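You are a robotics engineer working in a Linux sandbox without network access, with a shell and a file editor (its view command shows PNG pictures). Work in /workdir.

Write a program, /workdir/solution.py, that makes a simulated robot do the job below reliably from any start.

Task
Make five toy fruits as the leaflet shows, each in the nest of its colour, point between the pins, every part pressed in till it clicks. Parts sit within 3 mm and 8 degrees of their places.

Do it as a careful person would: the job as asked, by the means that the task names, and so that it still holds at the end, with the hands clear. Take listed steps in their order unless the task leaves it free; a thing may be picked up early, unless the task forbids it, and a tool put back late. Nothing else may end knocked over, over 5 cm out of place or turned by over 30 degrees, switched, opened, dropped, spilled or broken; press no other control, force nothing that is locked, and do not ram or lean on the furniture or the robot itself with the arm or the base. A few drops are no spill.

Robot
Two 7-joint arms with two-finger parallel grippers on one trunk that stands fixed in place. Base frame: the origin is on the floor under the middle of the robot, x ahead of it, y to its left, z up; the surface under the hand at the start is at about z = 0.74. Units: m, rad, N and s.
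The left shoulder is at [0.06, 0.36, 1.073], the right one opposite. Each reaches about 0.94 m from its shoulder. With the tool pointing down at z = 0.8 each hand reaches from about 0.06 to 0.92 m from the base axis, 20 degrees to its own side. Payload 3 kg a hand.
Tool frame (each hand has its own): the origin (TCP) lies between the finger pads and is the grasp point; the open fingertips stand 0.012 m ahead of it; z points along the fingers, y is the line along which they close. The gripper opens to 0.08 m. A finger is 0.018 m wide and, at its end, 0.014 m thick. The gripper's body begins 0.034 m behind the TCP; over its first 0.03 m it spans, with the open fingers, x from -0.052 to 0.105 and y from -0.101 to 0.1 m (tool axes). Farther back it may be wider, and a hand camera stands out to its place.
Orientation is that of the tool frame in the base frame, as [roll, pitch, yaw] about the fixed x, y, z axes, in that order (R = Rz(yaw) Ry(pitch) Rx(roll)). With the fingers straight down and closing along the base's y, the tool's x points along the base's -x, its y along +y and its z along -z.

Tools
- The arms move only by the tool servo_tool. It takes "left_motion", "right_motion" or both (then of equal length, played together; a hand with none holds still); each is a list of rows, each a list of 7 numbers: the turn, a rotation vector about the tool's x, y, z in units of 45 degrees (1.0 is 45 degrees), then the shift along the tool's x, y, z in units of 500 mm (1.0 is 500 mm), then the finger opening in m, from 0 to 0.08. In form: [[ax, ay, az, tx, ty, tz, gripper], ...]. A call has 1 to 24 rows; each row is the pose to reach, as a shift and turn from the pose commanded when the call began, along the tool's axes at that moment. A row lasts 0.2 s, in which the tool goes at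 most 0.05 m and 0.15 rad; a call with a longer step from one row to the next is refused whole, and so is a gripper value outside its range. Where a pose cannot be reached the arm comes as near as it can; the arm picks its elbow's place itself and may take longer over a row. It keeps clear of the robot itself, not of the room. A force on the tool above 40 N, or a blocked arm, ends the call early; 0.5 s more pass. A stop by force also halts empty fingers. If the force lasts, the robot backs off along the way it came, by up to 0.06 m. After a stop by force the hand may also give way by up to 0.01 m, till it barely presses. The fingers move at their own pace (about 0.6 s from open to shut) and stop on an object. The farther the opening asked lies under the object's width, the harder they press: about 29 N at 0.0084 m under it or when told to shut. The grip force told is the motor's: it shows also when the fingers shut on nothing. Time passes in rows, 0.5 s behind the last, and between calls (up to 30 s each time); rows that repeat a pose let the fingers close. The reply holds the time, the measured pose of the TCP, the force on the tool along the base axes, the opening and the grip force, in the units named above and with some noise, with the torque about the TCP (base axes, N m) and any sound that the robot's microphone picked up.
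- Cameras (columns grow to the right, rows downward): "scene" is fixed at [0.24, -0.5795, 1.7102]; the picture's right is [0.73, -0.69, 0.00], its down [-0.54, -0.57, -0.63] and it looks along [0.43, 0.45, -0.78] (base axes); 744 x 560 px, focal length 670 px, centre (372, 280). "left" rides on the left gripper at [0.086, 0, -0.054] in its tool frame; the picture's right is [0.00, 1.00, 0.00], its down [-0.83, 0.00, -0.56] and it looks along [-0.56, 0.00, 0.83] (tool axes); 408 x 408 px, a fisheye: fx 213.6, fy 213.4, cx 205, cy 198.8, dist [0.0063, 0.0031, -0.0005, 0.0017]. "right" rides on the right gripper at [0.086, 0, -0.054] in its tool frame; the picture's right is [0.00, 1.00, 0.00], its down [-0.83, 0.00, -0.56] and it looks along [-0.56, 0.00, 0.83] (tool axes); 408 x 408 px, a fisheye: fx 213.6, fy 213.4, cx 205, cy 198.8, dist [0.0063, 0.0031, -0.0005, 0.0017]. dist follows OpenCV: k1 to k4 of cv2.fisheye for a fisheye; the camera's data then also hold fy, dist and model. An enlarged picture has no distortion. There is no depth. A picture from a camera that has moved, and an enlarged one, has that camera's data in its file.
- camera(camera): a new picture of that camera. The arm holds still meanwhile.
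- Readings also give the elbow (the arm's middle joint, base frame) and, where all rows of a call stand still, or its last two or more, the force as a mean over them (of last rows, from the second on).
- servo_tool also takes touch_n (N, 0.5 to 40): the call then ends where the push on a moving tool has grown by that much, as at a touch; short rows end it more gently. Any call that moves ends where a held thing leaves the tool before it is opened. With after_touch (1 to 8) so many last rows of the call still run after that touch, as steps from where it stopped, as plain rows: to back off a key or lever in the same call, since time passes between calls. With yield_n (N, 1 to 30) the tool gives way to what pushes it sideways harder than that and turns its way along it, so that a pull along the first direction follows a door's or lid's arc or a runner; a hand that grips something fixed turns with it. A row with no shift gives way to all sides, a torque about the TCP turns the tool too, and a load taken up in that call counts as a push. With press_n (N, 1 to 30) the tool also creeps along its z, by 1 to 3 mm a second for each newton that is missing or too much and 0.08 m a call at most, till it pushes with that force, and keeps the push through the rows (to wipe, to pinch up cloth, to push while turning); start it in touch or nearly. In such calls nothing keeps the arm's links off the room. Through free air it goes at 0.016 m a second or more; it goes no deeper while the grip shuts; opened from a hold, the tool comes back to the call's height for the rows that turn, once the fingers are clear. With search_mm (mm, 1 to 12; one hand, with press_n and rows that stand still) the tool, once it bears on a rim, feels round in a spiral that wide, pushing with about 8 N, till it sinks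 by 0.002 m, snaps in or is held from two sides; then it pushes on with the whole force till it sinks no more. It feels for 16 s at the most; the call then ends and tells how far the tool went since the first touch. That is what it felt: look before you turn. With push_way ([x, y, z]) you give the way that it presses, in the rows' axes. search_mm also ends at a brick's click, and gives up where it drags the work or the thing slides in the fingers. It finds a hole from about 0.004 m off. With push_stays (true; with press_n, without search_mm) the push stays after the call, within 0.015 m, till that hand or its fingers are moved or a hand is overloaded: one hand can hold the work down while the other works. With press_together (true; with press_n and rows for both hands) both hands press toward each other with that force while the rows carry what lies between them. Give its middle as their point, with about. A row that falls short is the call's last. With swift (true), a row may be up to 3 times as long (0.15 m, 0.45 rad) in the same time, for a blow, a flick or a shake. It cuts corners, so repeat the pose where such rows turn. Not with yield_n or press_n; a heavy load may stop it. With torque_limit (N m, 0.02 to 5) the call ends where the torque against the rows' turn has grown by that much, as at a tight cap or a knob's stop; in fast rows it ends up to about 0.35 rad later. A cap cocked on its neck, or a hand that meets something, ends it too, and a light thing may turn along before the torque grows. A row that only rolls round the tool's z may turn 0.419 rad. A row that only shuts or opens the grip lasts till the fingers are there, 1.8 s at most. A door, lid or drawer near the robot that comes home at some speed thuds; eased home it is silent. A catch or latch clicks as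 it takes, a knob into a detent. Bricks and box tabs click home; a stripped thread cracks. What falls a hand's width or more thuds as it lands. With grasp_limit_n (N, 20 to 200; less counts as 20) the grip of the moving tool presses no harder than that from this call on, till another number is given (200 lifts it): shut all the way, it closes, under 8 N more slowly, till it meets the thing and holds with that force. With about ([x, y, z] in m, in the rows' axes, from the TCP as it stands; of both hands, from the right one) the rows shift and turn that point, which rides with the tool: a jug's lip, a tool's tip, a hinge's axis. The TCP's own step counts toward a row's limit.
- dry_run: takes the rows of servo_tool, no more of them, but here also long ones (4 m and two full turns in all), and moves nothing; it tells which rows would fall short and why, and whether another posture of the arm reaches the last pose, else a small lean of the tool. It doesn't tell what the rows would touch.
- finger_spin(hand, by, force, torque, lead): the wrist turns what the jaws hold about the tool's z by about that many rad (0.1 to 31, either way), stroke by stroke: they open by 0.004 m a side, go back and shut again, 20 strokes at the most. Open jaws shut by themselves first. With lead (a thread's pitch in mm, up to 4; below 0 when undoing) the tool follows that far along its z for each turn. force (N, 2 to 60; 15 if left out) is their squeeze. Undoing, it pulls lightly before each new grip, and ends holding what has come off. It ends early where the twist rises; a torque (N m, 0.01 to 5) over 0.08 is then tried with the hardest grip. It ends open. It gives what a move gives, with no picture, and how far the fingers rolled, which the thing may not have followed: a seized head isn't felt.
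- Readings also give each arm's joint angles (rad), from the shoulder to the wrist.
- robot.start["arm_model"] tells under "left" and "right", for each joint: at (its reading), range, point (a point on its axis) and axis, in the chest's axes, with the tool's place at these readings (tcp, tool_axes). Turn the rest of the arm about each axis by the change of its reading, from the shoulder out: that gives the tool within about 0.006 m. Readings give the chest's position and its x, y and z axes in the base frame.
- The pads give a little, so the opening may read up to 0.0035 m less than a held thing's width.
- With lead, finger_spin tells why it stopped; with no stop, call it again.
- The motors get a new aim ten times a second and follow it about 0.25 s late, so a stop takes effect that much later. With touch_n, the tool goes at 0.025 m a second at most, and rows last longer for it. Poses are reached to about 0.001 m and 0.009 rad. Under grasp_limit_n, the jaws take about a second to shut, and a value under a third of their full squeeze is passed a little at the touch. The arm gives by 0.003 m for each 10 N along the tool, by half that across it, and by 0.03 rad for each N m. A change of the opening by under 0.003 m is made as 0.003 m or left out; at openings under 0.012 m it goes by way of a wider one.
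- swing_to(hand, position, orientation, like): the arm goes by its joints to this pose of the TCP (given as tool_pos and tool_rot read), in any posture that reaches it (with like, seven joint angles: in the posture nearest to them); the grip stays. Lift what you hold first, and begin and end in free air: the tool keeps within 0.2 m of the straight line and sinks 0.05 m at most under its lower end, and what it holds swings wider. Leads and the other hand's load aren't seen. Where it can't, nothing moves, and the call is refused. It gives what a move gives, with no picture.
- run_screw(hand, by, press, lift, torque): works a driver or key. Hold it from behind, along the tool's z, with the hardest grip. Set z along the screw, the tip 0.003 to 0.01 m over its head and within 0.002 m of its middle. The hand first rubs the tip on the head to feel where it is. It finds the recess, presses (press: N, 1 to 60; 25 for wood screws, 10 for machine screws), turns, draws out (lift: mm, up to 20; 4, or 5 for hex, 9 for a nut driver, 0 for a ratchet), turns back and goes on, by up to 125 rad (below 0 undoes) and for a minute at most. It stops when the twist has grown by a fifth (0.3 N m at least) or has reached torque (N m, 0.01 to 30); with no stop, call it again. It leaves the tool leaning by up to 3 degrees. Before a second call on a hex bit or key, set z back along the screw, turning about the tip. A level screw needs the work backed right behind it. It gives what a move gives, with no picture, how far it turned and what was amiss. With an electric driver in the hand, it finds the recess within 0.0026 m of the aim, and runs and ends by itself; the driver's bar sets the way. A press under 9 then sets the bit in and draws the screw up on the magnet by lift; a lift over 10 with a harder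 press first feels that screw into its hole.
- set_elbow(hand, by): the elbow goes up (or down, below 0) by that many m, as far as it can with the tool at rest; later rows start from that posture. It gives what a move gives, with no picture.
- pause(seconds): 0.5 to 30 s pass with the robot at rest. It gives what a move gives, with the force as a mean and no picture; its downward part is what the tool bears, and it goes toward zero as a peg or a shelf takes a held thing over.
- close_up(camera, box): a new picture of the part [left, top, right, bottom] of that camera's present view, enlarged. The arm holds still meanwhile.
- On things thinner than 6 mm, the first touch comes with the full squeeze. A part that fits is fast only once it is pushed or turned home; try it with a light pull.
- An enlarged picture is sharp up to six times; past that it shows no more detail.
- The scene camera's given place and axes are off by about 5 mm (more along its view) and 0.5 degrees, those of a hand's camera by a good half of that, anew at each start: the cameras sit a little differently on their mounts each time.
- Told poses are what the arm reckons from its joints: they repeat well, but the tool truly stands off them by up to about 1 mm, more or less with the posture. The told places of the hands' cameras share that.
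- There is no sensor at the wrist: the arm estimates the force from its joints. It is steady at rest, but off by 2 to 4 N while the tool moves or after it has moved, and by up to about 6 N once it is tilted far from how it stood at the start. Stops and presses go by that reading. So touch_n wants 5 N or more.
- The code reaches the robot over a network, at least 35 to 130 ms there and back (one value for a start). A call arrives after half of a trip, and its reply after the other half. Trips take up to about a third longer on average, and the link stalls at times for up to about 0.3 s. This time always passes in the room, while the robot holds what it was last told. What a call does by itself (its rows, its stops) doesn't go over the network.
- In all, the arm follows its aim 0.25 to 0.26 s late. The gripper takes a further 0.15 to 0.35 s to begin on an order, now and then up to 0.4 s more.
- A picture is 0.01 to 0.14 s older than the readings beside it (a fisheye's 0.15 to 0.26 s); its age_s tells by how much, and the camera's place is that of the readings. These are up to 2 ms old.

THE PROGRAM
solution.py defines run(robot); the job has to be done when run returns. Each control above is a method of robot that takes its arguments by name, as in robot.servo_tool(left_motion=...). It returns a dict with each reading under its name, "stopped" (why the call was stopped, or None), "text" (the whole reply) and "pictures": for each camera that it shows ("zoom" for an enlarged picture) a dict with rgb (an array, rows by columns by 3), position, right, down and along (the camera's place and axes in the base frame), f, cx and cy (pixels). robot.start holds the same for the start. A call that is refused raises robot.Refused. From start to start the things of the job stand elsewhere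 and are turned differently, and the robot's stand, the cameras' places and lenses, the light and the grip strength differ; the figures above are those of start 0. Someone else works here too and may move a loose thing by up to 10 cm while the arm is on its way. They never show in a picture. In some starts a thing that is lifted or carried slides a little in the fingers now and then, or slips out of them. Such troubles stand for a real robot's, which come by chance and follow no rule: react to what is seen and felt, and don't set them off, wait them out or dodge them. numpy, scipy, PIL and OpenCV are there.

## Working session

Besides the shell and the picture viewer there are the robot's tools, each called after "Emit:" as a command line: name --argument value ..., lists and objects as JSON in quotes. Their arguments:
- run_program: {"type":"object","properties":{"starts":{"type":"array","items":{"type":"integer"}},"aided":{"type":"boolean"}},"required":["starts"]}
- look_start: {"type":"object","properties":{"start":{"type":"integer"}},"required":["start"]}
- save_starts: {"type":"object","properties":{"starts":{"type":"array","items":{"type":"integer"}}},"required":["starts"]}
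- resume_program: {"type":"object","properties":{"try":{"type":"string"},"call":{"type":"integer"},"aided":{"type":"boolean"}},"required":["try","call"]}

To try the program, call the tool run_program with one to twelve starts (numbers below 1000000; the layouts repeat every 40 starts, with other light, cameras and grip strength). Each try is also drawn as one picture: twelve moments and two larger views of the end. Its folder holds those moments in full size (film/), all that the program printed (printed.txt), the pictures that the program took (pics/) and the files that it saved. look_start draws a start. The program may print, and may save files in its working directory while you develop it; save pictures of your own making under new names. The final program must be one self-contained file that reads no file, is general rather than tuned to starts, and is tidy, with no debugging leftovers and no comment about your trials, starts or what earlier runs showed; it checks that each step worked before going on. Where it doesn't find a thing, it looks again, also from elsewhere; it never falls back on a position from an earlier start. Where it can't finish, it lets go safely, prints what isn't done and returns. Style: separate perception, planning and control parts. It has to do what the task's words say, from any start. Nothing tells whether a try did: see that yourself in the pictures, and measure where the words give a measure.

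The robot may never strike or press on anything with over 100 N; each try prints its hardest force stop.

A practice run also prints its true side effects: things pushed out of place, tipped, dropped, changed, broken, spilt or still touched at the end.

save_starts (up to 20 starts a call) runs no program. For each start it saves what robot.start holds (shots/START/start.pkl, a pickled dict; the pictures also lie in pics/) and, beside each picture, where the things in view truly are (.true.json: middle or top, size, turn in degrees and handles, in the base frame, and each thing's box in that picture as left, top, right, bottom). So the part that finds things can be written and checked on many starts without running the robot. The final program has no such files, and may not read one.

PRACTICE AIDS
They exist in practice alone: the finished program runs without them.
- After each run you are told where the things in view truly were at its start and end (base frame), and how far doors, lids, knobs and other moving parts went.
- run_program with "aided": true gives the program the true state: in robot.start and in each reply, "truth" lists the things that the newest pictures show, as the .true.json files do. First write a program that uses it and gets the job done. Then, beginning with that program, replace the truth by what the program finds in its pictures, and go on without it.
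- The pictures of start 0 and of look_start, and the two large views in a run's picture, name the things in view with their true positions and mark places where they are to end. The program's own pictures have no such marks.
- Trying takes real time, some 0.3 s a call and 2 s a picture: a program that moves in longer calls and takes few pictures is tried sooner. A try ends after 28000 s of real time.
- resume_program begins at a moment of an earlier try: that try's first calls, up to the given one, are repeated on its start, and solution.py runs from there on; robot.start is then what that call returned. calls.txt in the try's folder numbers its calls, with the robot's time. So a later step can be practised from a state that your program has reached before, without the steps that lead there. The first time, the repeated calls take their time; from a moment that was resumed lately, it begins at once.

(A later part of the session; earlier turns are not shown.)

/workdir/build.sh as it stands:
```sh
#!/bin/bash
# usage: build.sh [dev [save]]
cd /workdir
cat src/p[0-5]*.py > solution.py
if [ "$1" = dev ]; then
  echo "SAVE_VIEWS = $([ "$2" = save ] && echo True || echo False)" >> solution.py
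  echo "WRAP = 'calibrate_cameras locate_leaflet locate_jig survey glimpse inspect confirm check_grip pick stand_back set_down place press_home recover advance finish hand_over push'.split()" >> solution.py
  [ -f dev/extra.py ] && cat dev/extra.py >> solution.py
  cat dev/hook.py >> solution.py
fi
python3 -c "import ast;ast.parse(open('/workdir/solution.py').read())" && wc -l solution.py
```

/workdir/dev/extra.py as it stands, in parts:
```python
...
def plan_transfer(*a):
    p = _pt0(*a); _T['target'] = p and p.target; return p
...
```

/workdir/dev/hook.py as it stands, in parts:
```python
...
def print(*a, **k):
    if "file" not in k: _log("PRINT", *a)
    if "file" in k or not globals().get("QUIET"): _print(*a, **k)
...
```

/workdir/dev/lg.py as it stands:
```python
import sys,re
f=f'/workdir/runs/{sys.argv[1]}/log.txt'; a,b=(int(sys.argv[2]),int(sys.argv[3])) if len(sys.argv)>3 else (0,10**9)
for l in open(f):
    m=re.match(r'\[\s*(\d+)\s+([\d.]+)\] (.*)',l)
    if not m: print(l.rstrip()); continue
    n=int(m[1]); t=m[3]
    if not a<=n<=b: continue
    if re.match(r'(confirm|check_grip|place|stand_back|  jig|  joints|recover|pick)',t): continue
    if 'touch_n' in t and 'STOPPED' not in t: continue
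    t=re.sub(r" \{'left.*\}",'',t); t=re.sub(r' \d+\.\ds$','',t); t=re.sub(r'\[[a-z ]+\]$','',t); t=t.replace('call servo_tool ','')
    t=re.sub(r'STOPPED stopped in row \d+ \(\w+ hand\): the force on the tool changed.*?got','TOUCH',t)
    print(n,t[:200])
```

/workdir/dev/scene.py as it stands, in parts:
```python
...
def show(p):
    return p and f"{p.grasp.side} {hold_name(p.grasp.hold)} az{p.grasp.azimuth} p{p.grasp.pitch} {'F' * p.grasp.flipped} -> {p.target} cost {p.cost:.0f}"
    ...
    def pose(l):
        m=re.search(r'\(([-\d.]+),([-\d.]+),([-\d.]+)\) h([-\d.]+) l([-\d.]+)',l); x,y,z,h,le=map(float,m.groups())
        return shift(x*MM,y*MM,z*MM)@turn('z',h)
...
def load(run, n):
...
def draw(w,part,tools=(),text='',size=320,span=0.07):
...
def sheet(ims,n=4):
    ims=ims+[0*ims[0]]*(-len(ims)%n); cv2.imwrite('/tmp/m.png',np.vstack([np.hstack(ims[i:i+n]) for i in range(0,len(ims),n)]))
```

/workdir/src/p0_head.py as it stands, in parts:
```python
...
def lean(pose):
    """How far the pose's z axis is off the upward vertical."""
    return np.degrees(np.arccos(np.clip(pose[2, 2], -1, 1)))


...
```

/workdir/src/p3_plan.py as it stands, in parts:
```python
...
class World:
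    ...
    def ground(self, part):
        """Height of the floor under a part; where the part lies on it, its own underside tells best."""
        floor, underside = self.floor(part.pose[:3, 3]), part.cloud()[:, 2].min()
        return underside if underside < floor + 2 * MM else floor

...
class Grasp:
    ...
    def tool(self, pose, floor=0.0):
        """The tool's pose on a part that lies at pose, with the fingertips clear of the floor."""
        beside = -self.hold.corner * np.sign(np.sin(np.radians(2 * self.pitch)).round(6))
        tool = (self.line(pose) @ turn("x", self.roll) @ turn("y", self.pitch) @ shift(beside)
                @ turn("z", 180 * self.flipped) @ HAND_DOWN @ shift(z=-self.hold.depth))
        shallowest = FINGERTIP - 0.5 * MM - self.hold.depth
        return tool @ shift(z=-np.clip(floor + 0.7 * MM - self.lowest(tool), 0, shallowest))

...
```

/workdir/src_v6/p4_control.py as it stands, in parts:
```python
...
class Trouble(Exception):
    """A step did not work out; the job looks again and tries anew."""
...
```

Emit:
run_program --starts '[252,253,254,255,256,257]' --aided true

```text
start 252: the program ran to its end; ended at 2095 s after 1293 calls; force stops 0; side effects: none; picture: runs/073_start252/film.png
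truly, at the start (base frame, m): orange back shell middle [0.716, 0.326, 0.752], turned -79.0 degrees; dark leaf sprig middle [0.813, 0.051, 0.758], turned -93.0 degrees; orange face shell middle [0.59, -0.334, 0.768], turned -89.0 degrees; yellow back shell middle [0.817, 0.233, 0.752], turned -119.0 degrees; dark leaf sprig middle [0.806, -0.009, 0.758], turned -104.0 degrees; yellow face shell middle [0.659, -0.337, 0.768], turned -34.0 degrees; red back shell middle [0.706, 0.266, 0.752], turned -34.0 degrees; dark leaf sprig middle [0.798, -0.071, 0.758], turned -95.0 degrees; red face shell middle [0.529, -0.354, 0.768], turned -59.0 degrees; purple back shell middle [0.821, 0.297, 0.752], turned 56.0 degrees; dark leaf sprig middle [0.791, -0.134, 0.758], turned -89.0 degrees; purple face shell middle [0.563, -0.412, 0.768], turned -119.0 degrees; green back shell middle [0.765, 0.277, 0.752], turned -164.0 degrees; dark leaf sprig middle [0.784, -0.194, 0.758], turned -100.0 degrees; green face shell middle [0.623, -0.388, 0.768], turned -54.0 degrees; peg board middle [0.595, -0.363, 0.756], turned -69.0 degrees
truly, at the end (base frame, m): orange back shell middle [0.678, 0.09, 0.762], turned -91.0 degrees; dark leaf sprig middle [0.655, 0.09, 0.771], turned -90.0 degrees; orange face shell middle [0.59, -0.334, 0.768], turned -89.0 degrees; yellow back shell middle [0.678, 0.028, 0.762], turned -92.0 degrees; dark leaf sprig middle [0.655, 0.028, 0.771], turned -91.0 degrees; yellow face shell middle [0.659, -0.337, 0.768], turned -34.0 degrees; red back shell middle [0.678, -0.034, 0.762], turned -90.0 degrees; dark leaf sprig middle [0.655, -0.034, 0.771], turned -90.0 degrees; red face shell middle [0.529, -0.354, 0.768], turned -59.0 degrees; purple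 back shell middle [0.678, -0.096, 0.762], turned -92.0 degrees; dark leaf sprig middle [0.655, -0.096, 0.771], turned -91.0 degrees; purple face shell middle [0.563, -0.412, 0.768], turned -119.0 degrees; green back shell middle [0.678, -0.158, 0.762], turned -92.0 degrees; dark leaf sprig middle [0.655, -0.158, 0.771], turned -91.0 degrees; green face shell middle [0.623, -0.388, 0.768], turned -54.0 degrees; peg board middle [0.595, -0.363, 0.756], turned -69.0 degrees
calls 1293 time 2095.0 elbow -0.4341 1117

start 253: the program ran to its end; ended at 3834 s after 1917 calls; force stops 1, the hardest at 40 N; side effects: none; picture: runs/073_start253/film.png
truly, at the start (base frame, m): orange back shell middle [0.612, 0.117, 0.752], turned -42.0 degrees; dark leaf sprig middle [0.845, -0.081, 0.758], turned -88.0 degrees; orange face shell middle [0.701, -0.487, 0.768], turned -90.0 degrees; yellow back shell middle [0.749, 0.102, 0.752], turned -82.0 degrees; dark leaf sprig middle [0.842, -0.141, 0.758], turned -99.0 degrees; yellow face shell middle [0.77, -0.49, 0.768], turned -35.0 degrees; red back shell middle [0.64, 0.063, 0.752], turned 3.0 degrees; dark leaf sprig middle [0.84, -0.204, 0.758], turned -90.0 degrees; red face shell middle [0.64, -0.505, 0.768], turned -60.0 degrees; purple back shell middle [0.713, 0.157, 0.752], turned 93.0 degrees; dark leaf sprig middle [0.837, -0.267, 0.758], turned -84.0 degrees; purple face shell middle [0.673, -0.564, 0.768], turned -120.0 degrees; green back shell middle [0.68, 0.106, 0.752], turned -127.0 degrees; dark leaf sprig middle [0.834, -0.328, 0.758], turned -95.0 degrees; green face shell middle [0.734, -0.541, 0.768], turned -55.0 degrees; sprig rest middle [0.84, -0.204, 0.748], turned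 -92.0 degrees
truly, at the end (base frame, m): orange back shell middle [0.678, -0.06, 0.762], turned -92.0 degrees; dark leaf sprig middle [0.865, -0.026, 0.742], turned -41.0 degrees; orange face shell middle [0.701, -0.487, 0.768], turned -90.0 degrees; yellow back shell middle [0.678, -0.122, 0.762], turned -90.0 degrees; dark leaf sprig middle [0.882, -0.118, 0.745], turned -72.0 degrees; yellow face shell middle [0.77, -0.49, 0.768], turned -35.0 degrees; red back shell middle [0.678, -0.184, 0.762], turned -92.0 degrees; dark leaf sprig middle [0.655, -0.183, 0.771], turned -91.0 degrees; red face shell middle [0.64, -0.505, 0.768], turned -60.0 degrees; purple back shell middle [0.678, -0.246, 0.762], turned -91.0 degrees; dark leaf sprig middle [0.655, -0.122, 0.771], turned -90.0 degrees; purple face shell middle [0.673, -0.564, 0.768], turned -120.0 degrees; green back shell middle [0.678, -0.308, 0.762], turned -93.0 degrees; dark leaf sprig middle [0.655, -0.06, 0.771], turned -91.0 degrees; green face shell middle [0.734, -0.541, 0.768], turned -55.0 degrees; peg board middle [0.706, -0.516, 0.756], turned -70.0 degrees
calls 1917 time 3833.6 elbow -0.4449 1466

start 254: the program ran to its end; ended at 4508 s after 2298 calls; force stops 0; side effects: none; picture: runs/073_start254/film.png
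truly, at the start (base frame, m): orange back shell middle [0.624, 0.119, 0.752], turned -48.0 degrees; dark leaf sprig middle [0.894, -0.107, 0.758], turned -105.0 degrees; orange face shell middle [0.738, -0.489, 0.768], turned -137.0 degrees; yellow back shell middle [0.758, 0.092, 0.752], turned -88.0 degrees; dark leaf sprig middle [0.874, -0.164, 0.758], turned -116.0 degrees; yellow face shell middle [0.782, -0.542, 0.768], turned -82.0 degrees; red back shell middle [0.646, 0.063, 0.752], turned -3.0 degrees; dark leaf sprig middle [0.854, -0.224, 0.758], turned -107.0 degrees; red face shell middle [0.682, -0.457, 0.768], turned -107.0 degrees; purple back shell middle [0.728, 0.149, 0.752], turned 87.0 degrees; dark leaf sprig middle [0.834, -0.284, 0.758], turned -101.0 degrees; purple face shell middle [0.662, -0.521, 0.768], turned -167.0 degrees; green back shell middle [0.69, 0.102, 0.752], turned -133.0 degrees; dark leaf sprig middle [0.815, -0.341, 0.758], turned -112.0 degrees; green face shell middle [0.72, -0.55, 0.768], turned -102.0 degrees; sprig rest middle [0.854, -0.224, 0.748], turned -109.0 degrees
truly, at the end (base frame, m): orange back shell middle [0.728, -0.06, 0.762], turned -90.0 degrees; dark leaf sprig middle [0.934, -0.138, 0.751], turned -74.0 degrees; orange face shell middle [0.738, -0.489, 0.768], turned -137.0 degrees; yellow back shell middle [0.728, -0.122, 0.762], turned -90.0 degrees; dark leaf sprig middle [0.913, -0.2, 0.748], turned 158.0 degrees; yellow face shell middle [0.782, -0.542, 0.768], turned -82.0 degrees; red back shell middle [0.728, -0.184, 0.762], turned -92.0 degrees; dark leaf sprig middle [0.944, -0.235, 0.742], turned -101.0 degrees; red face shell middle [0.682, -0.457, 0.768], turned -107.0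 degrees; purple back shell middle [0.728, -0.246, 0.762], turned -90.0 degrees; dark leaf sprig middle [0.705, -0.246, 0.771], turned -90.0 degrees; purple face shell middle [0.662, -0.521, 0.768], turned -167.0 degrees; green back shell middle [0.728, -0.308, 0.762], turned -92.0 degrees; dark leaf sprig middle [0.792, -0.316, 0.742], turned -94.0 degrees; green face shell middle [0.72, -0.55, 0.768], turned -102.0 degrees; peg board middle [0.72, -0.512, 0.756], turned -117.0 degrees
calls 2298 time 4507.9 elbow -0.5749 873

start 255: the program ran to its end; ended at 3168 s after 1638 calls; force stops 2, the hardest at 50 N; side effects: none; picture: runs/073_start255/film.png
truly, at the start (base frame, m): orange back shell middle [0.747, 0.171, 0.752], turned -95.0 degrees; dark leaf sprig middle [0.822, -0.097, 0.758], turned -91.0 degrees; orange face shell middle [0.621, -0.462, 0.768], turned -92.0 degrees; yellow back shell middle [0.817, 0.053, 0.752], turned -135.0 degrees; dark leaf sprig middle [0.816, -0.158, 0.758], turned -102.0 degrees; yellow face shell middle [0.69, -0.468, 0.768], turned -37.0 degrees; red back shell middle [0.72, 0.117, 0.752], turned -50.0 degrees; dark leaf sprig middle [0.811, -0.221, 0.758], turned -93.0 degrees; red face shell middle [0.559, -0.479, 0.768], turned -62.0 degrees; purple back shell middle [0.839, 0.114, 0.752], turned 40.0 degrees; dark leaf sprig middle [0.805, -0.283, 0.758], turned -87.0 degrees; purple face shell middle [0.591, -0.539, 0.768], turned -122.0 degrees; green back shell middle [0.779, 0.11, 0.752], turned 180.0 degrees; dark leaf sprig middle [0.8, -0.343, 0.758], turned -98.0 degrees; green face shell middle [0.652, -0.517, 0.768], turned -57.0 degrees; sprig rest middle [0.811,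 -0.22, 0.748], turned -95.0 degrees
truly, at the end (base frame, m): orange back shell middle [0.678, -0.06, 0.762], turned -92.0 degrees; dark leaf sprig middle [0.655, -0.059, 0.771], turned -92.0 degrees; orange face shell middle [0.621, -0.462, 0.768], turned -92.0 degrees; yellow back shell middle [0.678, -0.122, 0.762], turned -90.0 degrees; dark leaf sprig middle [0.655, -0.122, 0.771], turned -88.0 degrees; yellow face shell middle [0.69, -0.468, 0.768], turned -37.0 degrees; red back shell middle [0.678, -0.184, 0.762], turned -90.0 degrees; dark leaf sprig middle [0.895, -0.173, 0.742], turned 94.0 degrees; red face shell middle [0.559, -0.479, 0.768], turned -62.0 degrees; purple back shell middle [0.678, -0.246, 0.762], turned -91.0 degrees; dark leaf sprig middle [0.655, -0.245, 0.771], turned -92.0 degrees; purple face shell middle [0.591, -0.539, 0.768], turned -122.0 degrees; green back shell middle [0.678, -0.308, 0.762], turned -90.0 degrees; dark leaf sprig middle [0.655, -0.184, 0.771], turned -90.0 degrees; green face shell middle [0.652, -0.517, 0.768], turned -57.0 degrees; peg board middle [0.625, -0.491, 0.756], turned -72.0 degrees
calls 1638 time 3168.3 elbow -0.518 1176

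start 256: the program ran to its end; ended at 1087 s after 749 calls; force stops 0; side effects: none; picture: runs/073_start256/film.png
truly, at the start (base frame, m): orange back shell middle [0.656, 0.139, 0.752], turned -83.0 degrees; dark leaf sprig middle [0.728, -0.068, 0.758], turned -84.0 degrees; orange face shell middle [0.554, -0.456, 0.768], turned -108.0 degrees; yellow back shell middle [0.75, 0.038, 0.752], turned -123.0 degrees; dark leaf sprig middle [0.73, -0.128, 0.758], turned -95.0 degrees; yellow face shell middle [0.619, -0.481, 0.768], turned -53.0 degrees; red back shell middle [0.641, 0.08, 0.752], turned -38.0 degrees; dark leaf sprig middle [0.733, -0.192, 0.758], turned -86.0 degrees; red face shell middle [0.49, -0.455, 0.768], turned -78.0 degrees; purple back shell middle [0.758, 0.103, 0.752], turned 52.0 degrees; dark leaf sprig middle [0.735, -0.254, 0.758], turned -80.0 degrees; purple face shell middle [0.503, -0.521, 0.768], turned -138.0 degrees; green back shell middle [0.701, 0.086, 0.752], turned -168.0 degrees; dark leaf sprig middle [0.738, -0.315, 0.758], turned -91.0 degrees; green face shell middle [0.568, -0.518, 0.768], turned -73.0 degrees; sprig rest middle [0.733, -0.191, 0.748], turned -88.0 degrees
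truly, at the end (base frame, m): orange back shell middle [0.628, -0.06, 0.762], turned -92.0 degrees; dark leaf sprig middle [0.605, -0.059, 0.771], turned -91.0 degrees; orange face shell middle [0.554, -0.456, 0.768], turned -108.0 degrees; yellow back shell middle [0.628, -0.122, 0.762], turned -90.0 degrees; dark leaf sprig middle [0.605, -0.122, 0.771], turned -91.0 degrees; yellow face shell middle [0.619, -0.481, 0.768], turned -53.0 degrees; red back shell middle [0.628, -0.184, 0.762], turned -91.0 degrees; dark leaf sprig middle [0.605, -0.184, 0.771], turned -90.0 degrees; red face shell middle [0.49, -0.455, 0.768], turned -78.0 degrees; purple back shell middle [0.628, -0.246, 0.762], turned -91.0 degrees; dark leaf sprig middle [0.605, -0.246, 0.771], turned -90.0 degrees; purple face shell middle [0.503, -0.521, 0.768], turned -138.0 degrees; green back shell middle [0.628, -0.308, 0.762], turned -93.0 degrees; dark leaf sprig middle [0.605, -0.307, 0.771], turned -92.0 degrees; green face shell middle [0.568, -0.518, 0.768], turned -73.0 degrees; peg board middle [0.55, -0.485, 0.756], turned -88.0 degrees
calls 749 time 1087.0 elbow -0.4001 194

start 257: the program ran to its end; ended at 1711 s after 1126 calls; force stops 0; side effects: none; picture: runs/073_start257/film.png
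truly, at the start (base frame, m): orange back shell middle [0.682, 0.073, 0.752], turned -62.0 degrees; dark leaf sprig middle [0.78, -0.108, 0.758], turned -86.0 degrees; orange face shell middle [0.555, -0.454, 0.768], turned -131.0 degrees; yellow back shell middle [0.805, 0.013, 0.752], turned -102.0 degrees; dark leaf sprig middle [0.781, -0.169, 0.758], turned -97.0 degrees; yellow face shell middle [0.605, -0.502, 0.768], turned -76.0 degrees; red back shell middle [0.689, 0.013, 0.752], turned -17.0 degrees; dark leaf sprig middle [0.781, -0.232, 0.758], turned -88.0 degrees; red face shell middle [0.497, -0.427, 0.768], turned -101.0 degrees; purple back shell middle [0.79, 0.076, 0.752], turned 73.0 degrees; dark leaf sprig middle [0.782, -0.295, 0.758], turned -82.0 degrees; purple face shell middle [0.483, -0.494, 0.768], turned -161.0 degrees; green back shell middle [0.742, 0.04, 0.752], turned -147.0 degrees; dark leaf sprig middle [0.782, -0.355, 0.758], turned -93.0 degrees; green face shell middle [0.544, -0.516, 0.768], turned -96.0 degrees; sprig rest middle [0.781, -0.232, 0.748], turned -90.0 degrees
truly, at the end (base frame, m): orange back shell middle [0.628, -0.11, 0.762], turned -88.0 degrees; dark leaf sprig middle [0.605, -0.111, 0.771], turned -89.0 degrees; orange face shell middle [0.555, -0.454, 0.768], turned -131.0 degrees; yellow back shell middle [0.628, -0.172, 0.762], turned -87.0 degrees; dark leaf sprig middle [0.605, -0.173, 0.771], turned -88.0 degrees; yellow face shell middle [0.605, -0.502, 0.768], turned -76.0 degrees; red back shell middle [0.628, -0.234, 0.762], turned -89.0 degrees; dark leaf sprig middle [0.605, -0.234, 0.771], turned -89.0 degrees; red face shell middle [0.497, -0.427, 0.768], turned -101.0 degrees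; purple back shell middle [0.628, -0.296, 0.762], turned -93.0 degrees; dark leaf sprig middle [0.605, -0.295, 0.771], turned -92.0 degrees; purple face shell middle [0.483, -0.494, 0.768], turned -161.0 degrees; green back shell middle [0.628, -0.358, 0.762], turned -87.0 degrees; dark leaf sprig middle [0.605, -0.359, 0.771], turned -88.0 degrees; green face shell middle [0.544, -0.516, 0.768], turned -96.0 degrees; peg board middle [0.54, -0.479, 0.756], turned -111.0 degrees
calls 1126 time 1711.4 elbow -0.5531 1105
```

```bash
cd /workdir; python3 dev/dr.py 073 1 7 | cut -c1-300
```

```text
start252 167 ok 1 209:z16/l1 DEEP0>s(4) ok
start252 488 ok 5 529:z16/l27 LEAF10>s(72) met | 540:z16/l26 EXTR10>t(77) met | 551:z17/l26 LEAF10>s(85) met | 563:z17/l27 EXTR0>t(92) ok | 580:z2/l4 EDGE-10>s(26) ok
start252 592 ok 1 634:z2/l5 EDGE-10>s(54) ok
start252 685 ok 1 724:z18/l6 LEAF0>s(59) ok
start252 741 ok 2 781:z16/l28 EXTR25>t(113) ok | 802:z4/l4 EDGE-15>s(27) ok
start252 846 ok 2 884:z18/l9 STAL30>t(116) ok | 901:z3/l3 EDGE-15>s(23) ok
start252 912 ok 1 950:z2/l5 EDGE-10>s(50) ok
start252 999 ok 10 1034:z17/l26 LEAF10>s(70) met | 1044:z17/l26 LEAF20>s(104) met | 1052:z17/l26 EXTR5>t(119) met | 1062:z17/l26 EXTR5>t(141) push | 1115:z9/l5 STAL-25>t(77) miss | 1127:z9/l5 STAL-20>t(104) - | 1176:z8/l6 STAL-20>t(123) met
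start252 1226 ok 1 1261:z2/l5 EDGE-10>s(49) ok
start253 317 ok 32 376:z18/l8 LEAF-5>s(124) miss! | 390:z18/l8 EXTR-10>t(236) - | 404:z10/l33 None>(None) - | 417:z11/l33 None>(None) - | 430:z10/l33 None>(None) - | 443:z10/l33 None>(None) - | 456:z10/l33 None>(None) -
start253 797 ok 16 833:z6/l16 None>(None) - | 848:z5/l16 None>(None) - | 861:z5/l16 None>(None) - | 874:z4/l16 None>(None) - | 887:z5/l15 None>(None) - | 900:z5/l16 None>(None) - | 913:z5/l16 None>(None) -
start253 1032 ok 4 1072:z6/l31 STAL30>t(89) miss | 1084:z7/l31 STAL40>t(112) - | 1100:z5/l18 STAL20>t(127) ok | 1117:z3/l3 EDGE-15>s(21) ok
start253 1129 ok 12 1181:z6/l16 LEAF-40>s(101) met | 1192:z6/l18 LEAF-40>s(151) - | 1207:z6/l15 LEAF-30>s(153) met | 1219:z4/l16 LEAF-40>s(171) - | 1233:z5/l13 LEAF-40>s(171) met | 1244:z5/l13 LEAF-30>s(207) met | 1257:z4/l13 LEAF-40>s(224) -
start253 1372 ok 1 1411:z3/l6 EDGE-10>s(60) ok
start253 1423 ok 1 1463:z2/l6 EDGE-10>s(46) ok
start254 315 ok 1 357:z18/l6 LEAF-30>s(129) ok
start254 369 ok 31 411:z17/l27 EXTR0>t(132) met | 423:z17/l27 EXTR-10>t(171) met | 434:z17/l28 EXTR5>t(191) met | 448:z17/l27 EXTR-5>t(175) miss | 462:z18/l27 LEAF5>s(188) met | 473:z17/l27 LEAF5>s(194) met | 487:z17/l27 LEAF0>s(226) met
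start254 813 ok 1 852:z18/l7 LEAF-5>s(89) ok
start254 866 ok 15 913:z8/l5 STAL-25>t(131) met | 924:z7/l6 STAL-30>t(126) met | 937:z9/l6 STAL-30>t(154) met | 947:z9/l6 STAL-40>t(166) met | 957:z9/l6 STAL-25>t(173) met | 968:z7/l5 STAL-20>t(193) met | 979:z9/l6 STAL-40>t(214) met
start254 1078 ok 1 1117:z18/l6 LEAF0>s(34) ok
start254 1131 ok 3 1171:z2/l6 EXTR0>t(62) miss | 1185:z3/l6 EXTR0>t(96) ok | 1205:z3/l5 EDGE-10>s(25) ok
start254 1250 FAIL 79 1297:z2/l173 STAL-150>o(228) - | 1313:z2/l173 STAL-150>o(227) met | 1323:z2/l173 STAL160>o(237) met | 1333:z3/l172 STAL-160>o(247) - | 1349:z2/l174 STAL-160>o(254) met | 1358:z3/l172 STAL150>o(263) met | 1369:z3/l172 STAL160>o(278) met
start255 365 ok 1 406:z18/l6 LEAF0>s(55) ok
start255 423 ok 5 465:z15/l5 EDGE-10>s(69) - | 483:z14/l5 EDGE-10>s(54) miss | 495:z14/l5 EDGE-10>s(104) - | 509:z14/l6 STAL25>t(72) ok | 526:z3/l3 EDGE-15>s(22) ok
start255 573 ok 1 611:z18/l7 LEAF5>s(14) ok
start255 624 ok 4 664:z2/l5 EDGE0>s(47) miss! | 677:z2/l5 EXTR0>t(61) - | 680:z2/l5 EXTR0>t(61) ok | 696:z2/l5 EDGE-10>s(24) ok
start255 740 ok 1 778:z18/l6 LEAF10>s(11) ok
start255 790 ok 15 828:z18/l6 LEAF10>s(10) slip | 877:z2/l173 STAL-150>o(166) slip! | 927:z2/l173 STAL-150>o(268) slip | 979:z2/l174 None>(None) - | 993:z1/l174 None>(None) - | 1006:z1/l173 None>(None) - | 1019:z2/l173 None>(None) -
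start255 1158 ok 16 1196:z2/l173 None>(None) - | 1210:z1/l174 None>(None) - | 1223:z2/l173 None>(None) - | 1236:z2/l173 None>(None) - | 1249:z1/l173 None>(None) - | 1262:z1/l174 None>(None) - | 1275:z2/l174 None>(None) -
start256 333 ok 1 371:z18/l6 LEAF10>s(14) ok
start256 384 ok 1 422:z17/l6 LEAF0>s(43) ok
start256 473 ok 1 511:z17/l6 LEAF0>s(46) ok
start256 562 ok 1 599:z19/l6 LEAF10>s(10) ok
start256 612 ok 1 651:z19/l6 LEAF0>s(43) ok
start257 383 ok 1 423:z2/l6 EDGE-10>s(46) ok
start257 479 ok 1 517:z18/l6 LEAF10>s(10) ok
start257 530 ok 1 570:z18/l6 LEAF0>s(43) ok
start257 617 ok 2 655:z2/l5 EDGE-10>s(30) - | 673:z2/l7 EDGE-10>s(49) ok
start257 686 ok 3 723:z12/l147 STAL-150>o(179) miss | 790:z2/l173 STAL-150>o(148) swing_to was refused: it  | 860:z2/l6 EDGE-10>s(24) ok
start257 909 ok 1 947:z2/l6 EDGE-10>s(60) ok
start257 960 ok 1 1000:z2/l6 EDGE-10>s(49) ok
start257 1052 ok 1 1088:z2/l6 EDGE-10>s(43) ok
{'ok': 41, 'moves': 280, 'FAIL': 1}
('DEEP_HOLD', 'seat', 'up') {'ok': 1}
('EDGE_HOLD', 'seat', 'up') {'ok': 20, 'miss': 1, 'miss!': 1}
('EXTRA', 'table', 'up') {'met': 16, 'ok': 4, 'miss': 3}
('LEAF_HOLD', 'seat', 'up') {'met': 18, 'ok': 20, 'miss!': 1, 'slip': 1}
('STALK_HOLD', 'other', 'down') {'met': 22, 'slip!': 1, 'slip': 1, 'miss': 1, 'swing_to was refused: it ': 1}
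('STALK_HOLD', 'table', 'up') {'ok': 4, 'miss': 6, 'met': 63}
```

```bash
cd /workdir; python3 dev/lg.py 073_start254 900 950 | cut -c1-230; python3 dev/lg.py 073_start254 1295 1335 | cut -c1-230; for r in $(ls -d runs/0[4-6]*); do n=$(grep -c "Trouble.*\(left the tool\|slipped\)" $r/log.txt 2>/dev/null); d=$(grep -c DROP $r/log.txt 2>/dev/null); [ "$n" != "0" -a "$d" = "0" ] && echo -n "$r:$n "; done; echo; ls -d runs/0[4-6]* | wc -l
```

```text
903   find1 sprig leaf q0.77 (874.4,-191.5,747.8) h-112.6 l5.9 ERR [-0.4 -1.  -0.3] yaw -0.6 
903 inspect sprig 
913   find3 sprig leaf q0.81 (875.1,-190.6,747.8) h-112.6 l5.4 ERR [ 0.3 -0.1 -0.3] yaw -0.6 
913 PLAN sprig at (875.1,-190.6,747.8) h-112.6 l5.4: right STALK_HOLD az0 p-25  -> table cost 131
917   find1 sprig leaf q0.81 (876.8,-191.8,747.1) h-113.5 l5.9 ERR [ 2.  -1.3 -0.9] yaw -1.5 
922    {'touch_n': 7} TOUCH [] [3.7, -0.7, 3.1] [0.8727, -0.1977, 0.7699] 0.0094
922 PRINT Trouble: the fingers met something beside the sprig
923    call pause {'seconds': 1.5}  [] [3.8, -1.1, 3.8] [0.8725, -0.1974, 0.7698] 0.0094
924 advance sprig red
924 PLAN sprig at (876.8,-191.8,747.1) h-113.5 l5.9: right STALK_HOLD az20 p-30 F -> table cost 126
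930   find1 sprig leaf q0.86 (874.6,-190.0,748.7) h-112.5 l5.6 ERR [ 0.9 -0.4  0.7] yaw -0.5 
935    {'touch_n': 7} TOUCH [] [-0.5, -0.9, 2.2] [0.8736, -0.1975, 0.7702] 0.01
935 PRINT Trouble: the fingers met something beside the sprig
936    call pause {'seconds': 1.5}  [] [1.1, -0.8, 4.6] [0.8724, -0.1973, 0.7703] 0.01
937 advance sprig red
937 PLAN sprig at (874.6,-190.0,748.7) h-112.5 l5.6: right STALK_HOLD az0 p-30 F -> table cost 154
940   find1 sprig leaf q0.84 (873.7,-190.8,749.0) h-112.2 l5.9 ERR [ 0.9 -1.2  0.9] yaw -0.2 
945    {'touch_n': 7} TOUCH [] [-0.2, 0.0, 1.3] [0.8697, -0.1964, 0.7699] 0.0094
945 PRINT Trouble: the fingers met something beside the sprig
946    call pause {'seconds': 1.5}  [] [1.0, -1.7, 3.8] [0.8688, -0.1974, 0.7701] 0.0094
947 advance sprig red
947 PLAN sprig at (873.7,-190.8,749.0) h-112.2 l5.9: right STALK_HOLD az-20 p-40 F -> table cost 166
947 push sprig
950   find1 sprig leaf q0.93 (873.2,-190.2,749.4) h-112.0 l5.5 ERR [ 0.4 -0.7  1.3] yaw -0.0 
1297   find3 sprig leaf q0.71 (791.8,-317.0,741.5) h176.5 l173.2 ERR [ 0.4 -1.  -0.5] yaw -179.5 
1297 PLAN sprig at (791.8,-317.0,741.5) h176.5 l173.2: right STALK_HOLD az20 p-150 F -> other hand cost 228
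1300   find1 sprig leaf q0.74 (789.8,-322.2,744.6) h178.4 l172.7 ERR [-1.6 -6.3  2.5] yaw -177.6 
1300 advance sprig green
1302 inspect sprig 
1313   find3 sprig leaf q0.66 (791.8,-316.9,741.9) h176.5 l173.1 ERR [ 0.4 -0.9 -0.1] yaw -179.5 
1313 PLAN sprig at (791.8,-316.9,741.9) h176.5 l173.1: right STALK_HOLD az20 p-150 F -> other hand cost 227
1316   find1 sprig leaf q0.76 (790.1,-322.3,744.8) h178.2 l172.7 ERR [-1.3 -6.4  2.8] yaw -177.8 
1321    {'touch_n': 7} TOUCH [] [-1.2, -1.3, 1.1] [0.7845, -0.3184, 0.7653] 0.0105
1321 PRINT Trouble: the fingers met something beside the sprig
1322    call pause {'seconds': 1.5}  [] [-1.1, -1.2, 1.2] [0.7846, -0.3185, 0.7653] 0.0105
1323 advance sprig green
1323 PLAN sprig at (791.8,-316.9,741.9) h176.5 l173.1: right STALK_HOLD az-20 p160  -> other hand cost 237
1328   find1 sprig leaf q0.74 (791.1,-314.6,743.1) h175.8 l172.3 ERR [-0.3  1.3  1. ] yaw 179.8 
1331    {'touch_n': 7} TOUCH [] [1.1, 1.3, 2.9] [0.7849, -0.3168, 0.7647] 0.0095
1331 PRINT Trouble: the fingers met something beside the sprig
1332    call pause {'seconds': 1.5}  [] [1.3, 1.4, 2.5] [0.7851, -0.3168, 0.7647] 0.0095
1333 advance sprig green
1333 PLAN sprig at (791.1,-314.6,743.1) h175.8 l172.3: right STALK_HOLD az20 p-160 F -> other hand cost 247
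runs/047_start40:1 runs/048_start48:1 runs/048_start52:3 runs/058_start56:1 runs/058_start58:1 runs/066_start123:2 runs/067_start134:1 runs/067_start136:1 runs/067_start138:2 runs/067_start167:1 runs/068_start241:3 runs/068_start244:3 runs/068_start246:2 runs/068_start247:4 
105
```

```bash
cd /workdir; cat dev/scene.py; ls runs/073_start253/w*.pkl | head -50 | xargs -n1 basename | tr '\n' ' '; python3 - <<'E'
import json,glob
t=json.load(open(sorted(glob.glob('/workdir/shots/*/pics/*scene.true.json'))[0]))
print(json.dumps(t)[:1500])
E
```

```text
"""worlds from the truth of saved starts, for offline planning tests"""
import sys,pickle,time,json,glob; sys.path.insert(0,'/workdir')
import solution
from solution import *
np.set_printoptions(precision=3,suppress=True,linewidth=180)
def hold_name(h):
    for k,v in vars(solution).items():
        if v is h: return k
        if isinstance(v,list) and any(x is h for x in v): return k
def show(p):
    return p and f"{p.grasp.side} {hold_name(p.grasp.hold)} az{p.grasp.azimuth} p{p.grasp.pitch} {'F' * p.grasp.flipped} -> {p.target} cost {p.cost:.0f}"
def from_log(run, layout):
    """world as first surveyed, from the first lines of a run's log and the start truth in text form"""
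    import re
    L=open(f'/workdir/runs/{run}/log.txt').read().splitlines()
    start=pickle.load(open(f'/workdir/shots/{layout}/start.pkl','rb'))
    arms={s:Arm(start,s) for s in ('left','right')}
    def pose(l):
        m=re.search(r'\(([-\d.]+),([-\d.]+),([-\d.]+)\) h([-\d.]+) l([-\d.]+)',l); x,y,z,h,le=map(float,m.groups())
        return shift(x*MM,y*MM,z*MM)@turn('z',h)
    w=World(); seen={}
    for l in L:
        if '] advance' in l: break
        if 'leaflet q' in l: w.leaflet=pose(l)
        if '  jig q' in l: w.jig=pose(l)
        m=re.search(r'find\d (\w+) (\w+) q([\d.]+)',l)
        if m and float(m[3])>0.7:
            p=pose(l); key=(m[1],m[2])
            if m[1]=='sprig':
                key=next((k for k in seen if k[0]=='sprig' and distance(seen[k][1],p)<0.025),('sprig',len(seen)))
            if key not in seen or seen[key][0]<float(m[3]): seen[key]=(float(m[3]),p)
    sprigs=iter([p for p in w.parts if p.kind=='sprig'])
    for (kind,c),(q,p) in seen.items():
        part=next(sprigs) if kind=='sprig' else next(x for x in w.parts if (x.kind,x.colour)==(kind,c))
        part.pose=p@turn('y',6*(kind=='sprig')); part.missing=False
    w.nests=[Nest(c,o,{}) for c,o in zip(['orange','yellow','red','purple','green'],LABEL_OFFSETS)]
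    w.note_layout()
    return w,arms
def seat(w,i,n):
    for kind in KINDS[:n]:
        p=w.part_for(kind,w.nests[i]); p.missing=False; w.nests[i].add(p,w.seat(kind,w.nests[i]))

def load(run, n):
    d=pickle.load(open(glob.glob(f'/workdir/runs/{run}/**/w{n:04d}.pkl',recursive=True)[0],'rb'))
    w=World(); w.jig,w.leaflet,w.layout=d['jig'],d['leaflet'],d['layout']
    w.parts=[Part(k,c,p,m,seated=s) for k,c,p,m,s in d['parts']]
    w.nests=[Nest(c,o,{k:w.parts[i] for k,i in ps.items()}) for c,o,ps in d['nests']]
    for kind in KINDS:
        poses=[p for k,p in w.layout if k==kind]
        if len(poses)==5: w.holders.append(slab_under(kind,poses))
    arms={}
    for s,v in d['arms'].items(): arms[s]=Arm.__new__(Arm); vars(arms[s]).update(v)
    return w,arms,w.parts[d['part']],w.nests[d['nest']]
def draw(w,part,tools=(),text='',size=320,span=0.07):
    im=np.full((size,size,3),255,np.uint8); c=part.pose[:3,3]
    px=lambda P:np.rint(size/2+np.c_[-(P[:,1]-c[1]),-(P[:,0]-c[0])]*size/2/span).astype(int)
    def dots(P,own):
        P=P[np.argsort(P[:,2])]
        for u,z in zip(px(P),P[:,2]):
            s=np.clip((z-TABLE_Z)/0.035,0,1)
            if 0<=u[0]<size and 0<=u[1]<size: cv2.circle(im,tuple(u.tolist()),2,(0,int(90+165*s),0) if own else (int(220-220*s),int(200-200*s),int(150+105*s)),-1)
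    dots(w.obstacles([part]),False); dots(transform(part.pose,SHAPES[part.kind].coarse),True)
    for tool,opening in tools:
        for pose,half in hand_boxes(opening)[4::2]:
            P=transform(tool@pose,grid([-1,1],[-1,1],[1])*half)[[0,1,3,2]]
            cv2.polylines(im,[px(P)],True,(0,0,0),1); cv2.circle(im,tuple(px(P[[np.argmin(P[:,2])]])[0].tolist()),3,(0,0,0),-1)
    for k,t in enumerate(text.split('\n')): cv2.putText(im,t,(2,12+13*k),0,0.4,(160,0,0),1)
    return im
def sheet(ims,n=4):
    ims=ims+[0*ims[0]]*(-len(ims)%n); cv2.imwrite('/tmp/m.png',np.vstack([np.hstack(ims[i:i+n]) for i in range(0,len(ims),n)]))
w0376.pkl w0390.pkl w0404.pkl w0417.pkl w0430.pkl w0443.pkl w0456.pkl w0469.pkl w0482.pkl w0495.pkl w0508.pkl w0521.pkl w0534.pkl w0547.pkl w0560.pkl w0579.pkl w0587.pkl w0597.pkl w0608.pkl w0623.pkl w0634.pkl w0647.pkl w0658.pkl w0674.pkl w0682.pkl w0694.pkl w0709.pkl w0720.pkl w0735.pkl w0748.pkl w0833.pkl w0848.pkl w0861.pkl w0874.pkl w0887.pkl w0900.pkl w0913.pkl w0926.pkl w0939.pkl w0952.pkl w0965.pkl w0978.pkl w0991.pkl w1004.pkl w1017.pkl w1072.pkl w1084.pkl w1100.pkl w1181.pkl w1192.pkl {"time_s": 0.0, "things": [{"name": "orange back shell", "centre": [0.614, 0.143, 0.752], "size": [0.034, 0.04, 0.017], "yaw": -50.0, "tilt": 0, "foot_top_z": [0.744, 0.761], "box": [241, 270, 260, 289]}, {"name": "dark leaf sprig", "centre": [0.813, -0.034, 0.758], "size": [0.04, 0.028, 0.006], "yaw": -76.0, "tilt": 6, "foot_top_z": [0.754, 0.763], "box": [383, 268, 404, 284]}, {"name": "orange face shell", "centre": [0.836, -0.474, 0.768], "size": [0.034, 0.04, 0.017], "yaw": -118.0, "tilt": 0, "foot_top_z": [0.76, 0.776], "box": [594, 411, 619, 433]}, {"name": "yellow back shell", "centre": [0.747, 0.11, 0.752], "size": [0.034, 0.04, 0.017], "yaw": -90.0,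 "tilt": 0, "foot_top_z": [0.744, 0.761], "box": [307, 244, 326, 260]}, {"name": "dark leaf sprig", "centre": [0.823, -0.094, 0.758], "size": [0.04, 0.028, 0.006], "yaw": -87.0, "tilt": 6, "foot_top_z": [0.754, 0.763], "box": [411, 283, 430, 300]}, {"name": "yellow face shell", "centre": [0.895, -0.51, 0.768], "size": [0.034, 0.04, 0.017], "yaw": -63.0, "tilt": 0, "foot_top_z": [0.76, 0.776], "box": [636, 402, 660, 425]}, {"name": "red back shell", "centre": [0.633, 0.086, 0.752], "size": [0.034, 0.04, 0.017], "yaw": -5.0, "tilt": 0, "foot_top_z": [0.744, 0.761], "box": [271, 283, 290, 300]}, {"name": "dark leaf sprig", "centre": [0.834, -0.156, 0.758], "size": [0.04, 0.028, 0.006], "yaw": -78.0, "tilt": 6, "foot_top_z": [0.754, 0.763], "box": [440, 299, 461, 316]}, {"name": "red face shell", "centre": [0.774, -0.461, 0.76
```

```bash
cd /workdir; ./build.sh; cat > /tmp/t.py <<'E'
import sys; sys.path.insert(0,'/workdir/dev')
from scene import *
ims=[]
for run,n in [(252,529),(252,1115),(253,376),(253,404),(253,833),(253,1072),(253,1181),(254,411),(254,913),(254,1297),(255,979),(255,1196)]:
    w,arms,part,nest=load(f'073_start{run}',n)
    p=plan_transfer(w,arms,part,nest,'right')
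    tools=[(p.grasp.tool(part.pose,w.ground(part)),p.grasp.hold.width+0.004)] if p else []
    ims.append(draw(w,part,tools,f"{run}@{n} x{part.pose[0,3]:.3f} z{(part.pose[2,3]-0.74)*1e3:.0f} l{lean(part.pose):.0f}\n{show(p)}"))
sheet(ims)
E
python3 /tmp/t.py
```

```text
1890 solution.py
```

View /tmp/m.png

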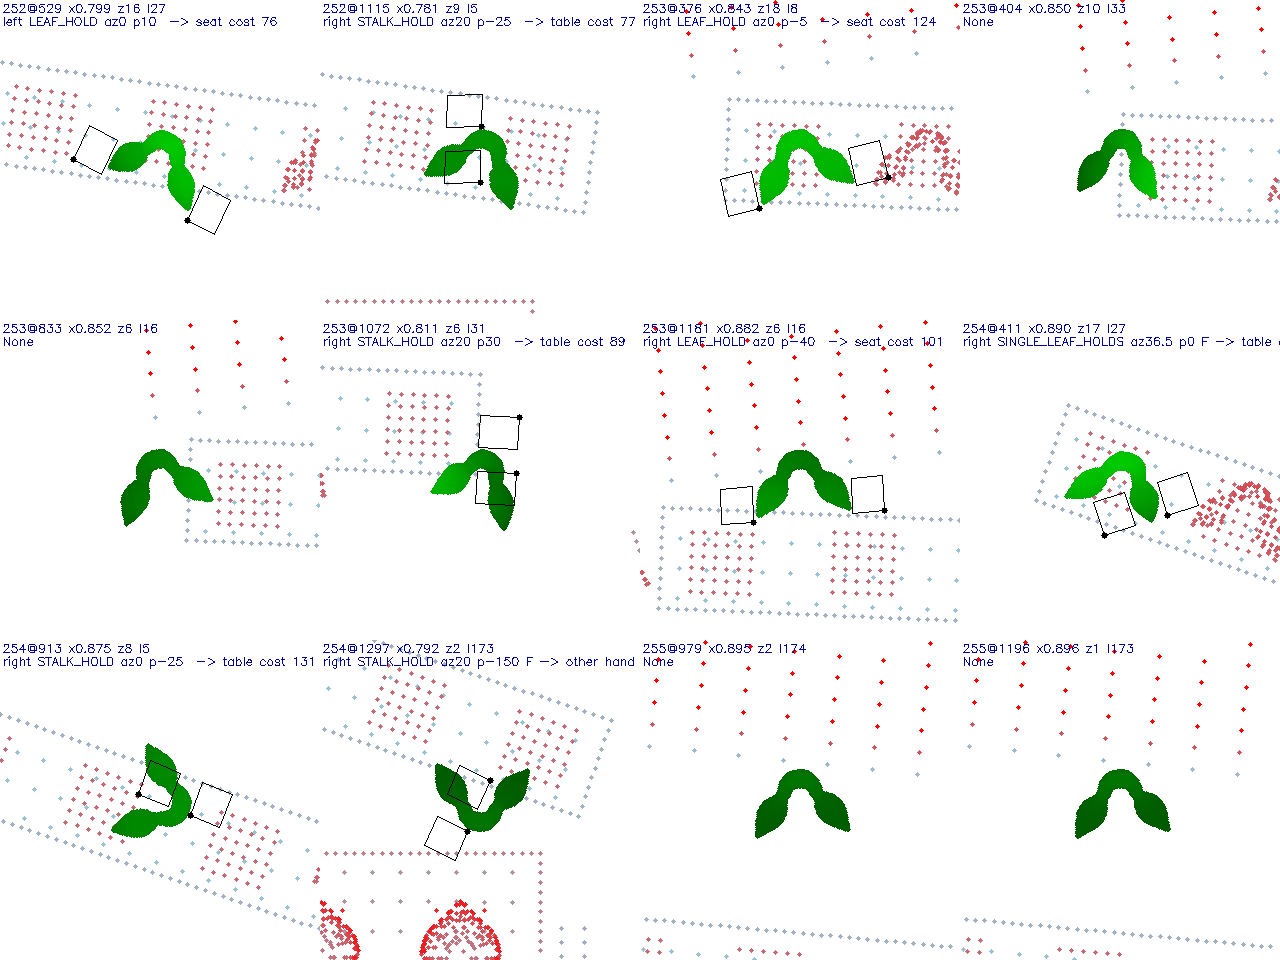

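```bash
cd /workdir; cat dev/ov.py; ls runs/073_start254/ov09[0-2]* runs/073_start252/ov11[01]* runs/073_start253/ov11[78]* | xargs -n1 basename | tr '\n' ' '; cat dev/restfit.py | head -60
```

```text
import sys,cv2,numpy as np
# ov.py run:n,n,n run:n ... -> /tmp/m.png
ims=[]
for a in sys.argv[1:]:
    r,ns=a.split(':')
    for n in ns.split(','):
        i=cv2.imread(f'/workdir/runs/{r}/ov{int(n):04d}.jpg')
        if i is None: i=cv2.imread(f'/workdir/runs/{r}/s{int(n):04d}.jpg')
        if i is not None: ims.append(i)
cols=min(len(ims),4 if len(ims)<=8 else 6); s=380 if cols<=4 else 290
ims=[cv2.resize(i,(s,s),interpolation=cv2.INTER_AREA) for i in ims]; ims+=[ims[0]*0]*(-len(ims)%cols)
cv2.imwrite('/tmp/m.png',np.vstack([np.hstack(ims[k:k+cols]) for k in range(0,len(ims),cols)]))
ov1104.jpg ov1105.jpg ov1109.jpg ov1112.jpg ov1115.jpg ov1118.jpg ov1172.jpg ov1175.jpg ov1178.jpg ov1181.jpg ov1185.jpg ov0903.jpg ov0907.jpg ov0910.jpg ov0913.jpg ov0917.jpg import sys,json; sys.path.insert(0,'/workdir')
from solution import *
import re
run='/workdir/runs/067_start138'
m=[l for l in open(run+'/log.txt') if 'mount q' in l][1]
d=twist(np.array([float(x) for x in re.findall(r'-?\d+\.\d*',m.split(' d[')[1])]))
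def box(c,s):
    P=grid(*[[-.5,.5]]*3)*s+c
    return [(a,b) for a,b in itertools.combinations(P,2) if np.sum(np.abs(a-b)>1e-9)==1]
h,a,b,x0=[float(v)*MM for v in sys.argv[1:5]]
E=box(np.array([.745,-.034,.74+h/2]),np.array([.044,.3,h]))
for i in range(-2,3): E+=box(np.array([.745+x0,-.034+.062*i,.748+h/2]),np.array([a,b,.016-h]))
ims=[]
for n in sys.argv[5:]:
    j=json.load(open(f'{run}/pics/{n}_zoom.json')); im=cv2.imread(f'{run}/pics/{n}_zoom.png')
    cam=rigid(j['position'],np.array([j['right'],j['down'],j['along']]).T)
    L=json.load(open(f'{run}/pics/000_right.json'))
    import pickle; st=pickle.load(open('/workdir/shots/18/start.pkl','rb'))
    T0=rigid(st['right_tool_pos'],Rotation.from_euler('xyz',st['right_tool_rot']).as_matrix())
    told=inverse(T0)@rigid(L['position'],np.array([L['right'],L['down'],L['along']]).T)

    im=np.clip(255*(im/255)**0.7,0,255).astype(np.uint8)
    for p,q in E:
        pts=transform(inverse(cam),np.linspace(p,q,int(np.linalg.norm(p-q)/0.001)+2)); pts=pts[pts[:,2]>0.02]
        for u in pts[:,:2]/pts[:,2:]*j['f']+[j['cx'],j['cy']]:
            if np.all(np.abs(u)<2000): cv2.circle(im,tuple(int(v) for v in u),1,(255,255,0),-1)
    ims.append(cv2.resize(im,(500,500)))
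print(d, j.keys(), im.shape)
cv2.imwrite('/tmp/m.png',np.vstack([np.hstack(ims[i:i+3]) for i in range(0,len(ims),3)]))
```

```bash
cd /workdir; python3 dev/ov.py 073_start254:907,910,913,917 073_start252:1109,1112,1115,1118 073_start253:1175,1178,1181,1185; python3 - <<'E'
import cv2,numpy as np
im=cv2.imread('/tmp/m.png'); cv2.imwrite('/tmp/m.png',np.clip(255*(im/255)**0.75,0,255).astype(np.uint8))
E
```

```text
(no output)
```

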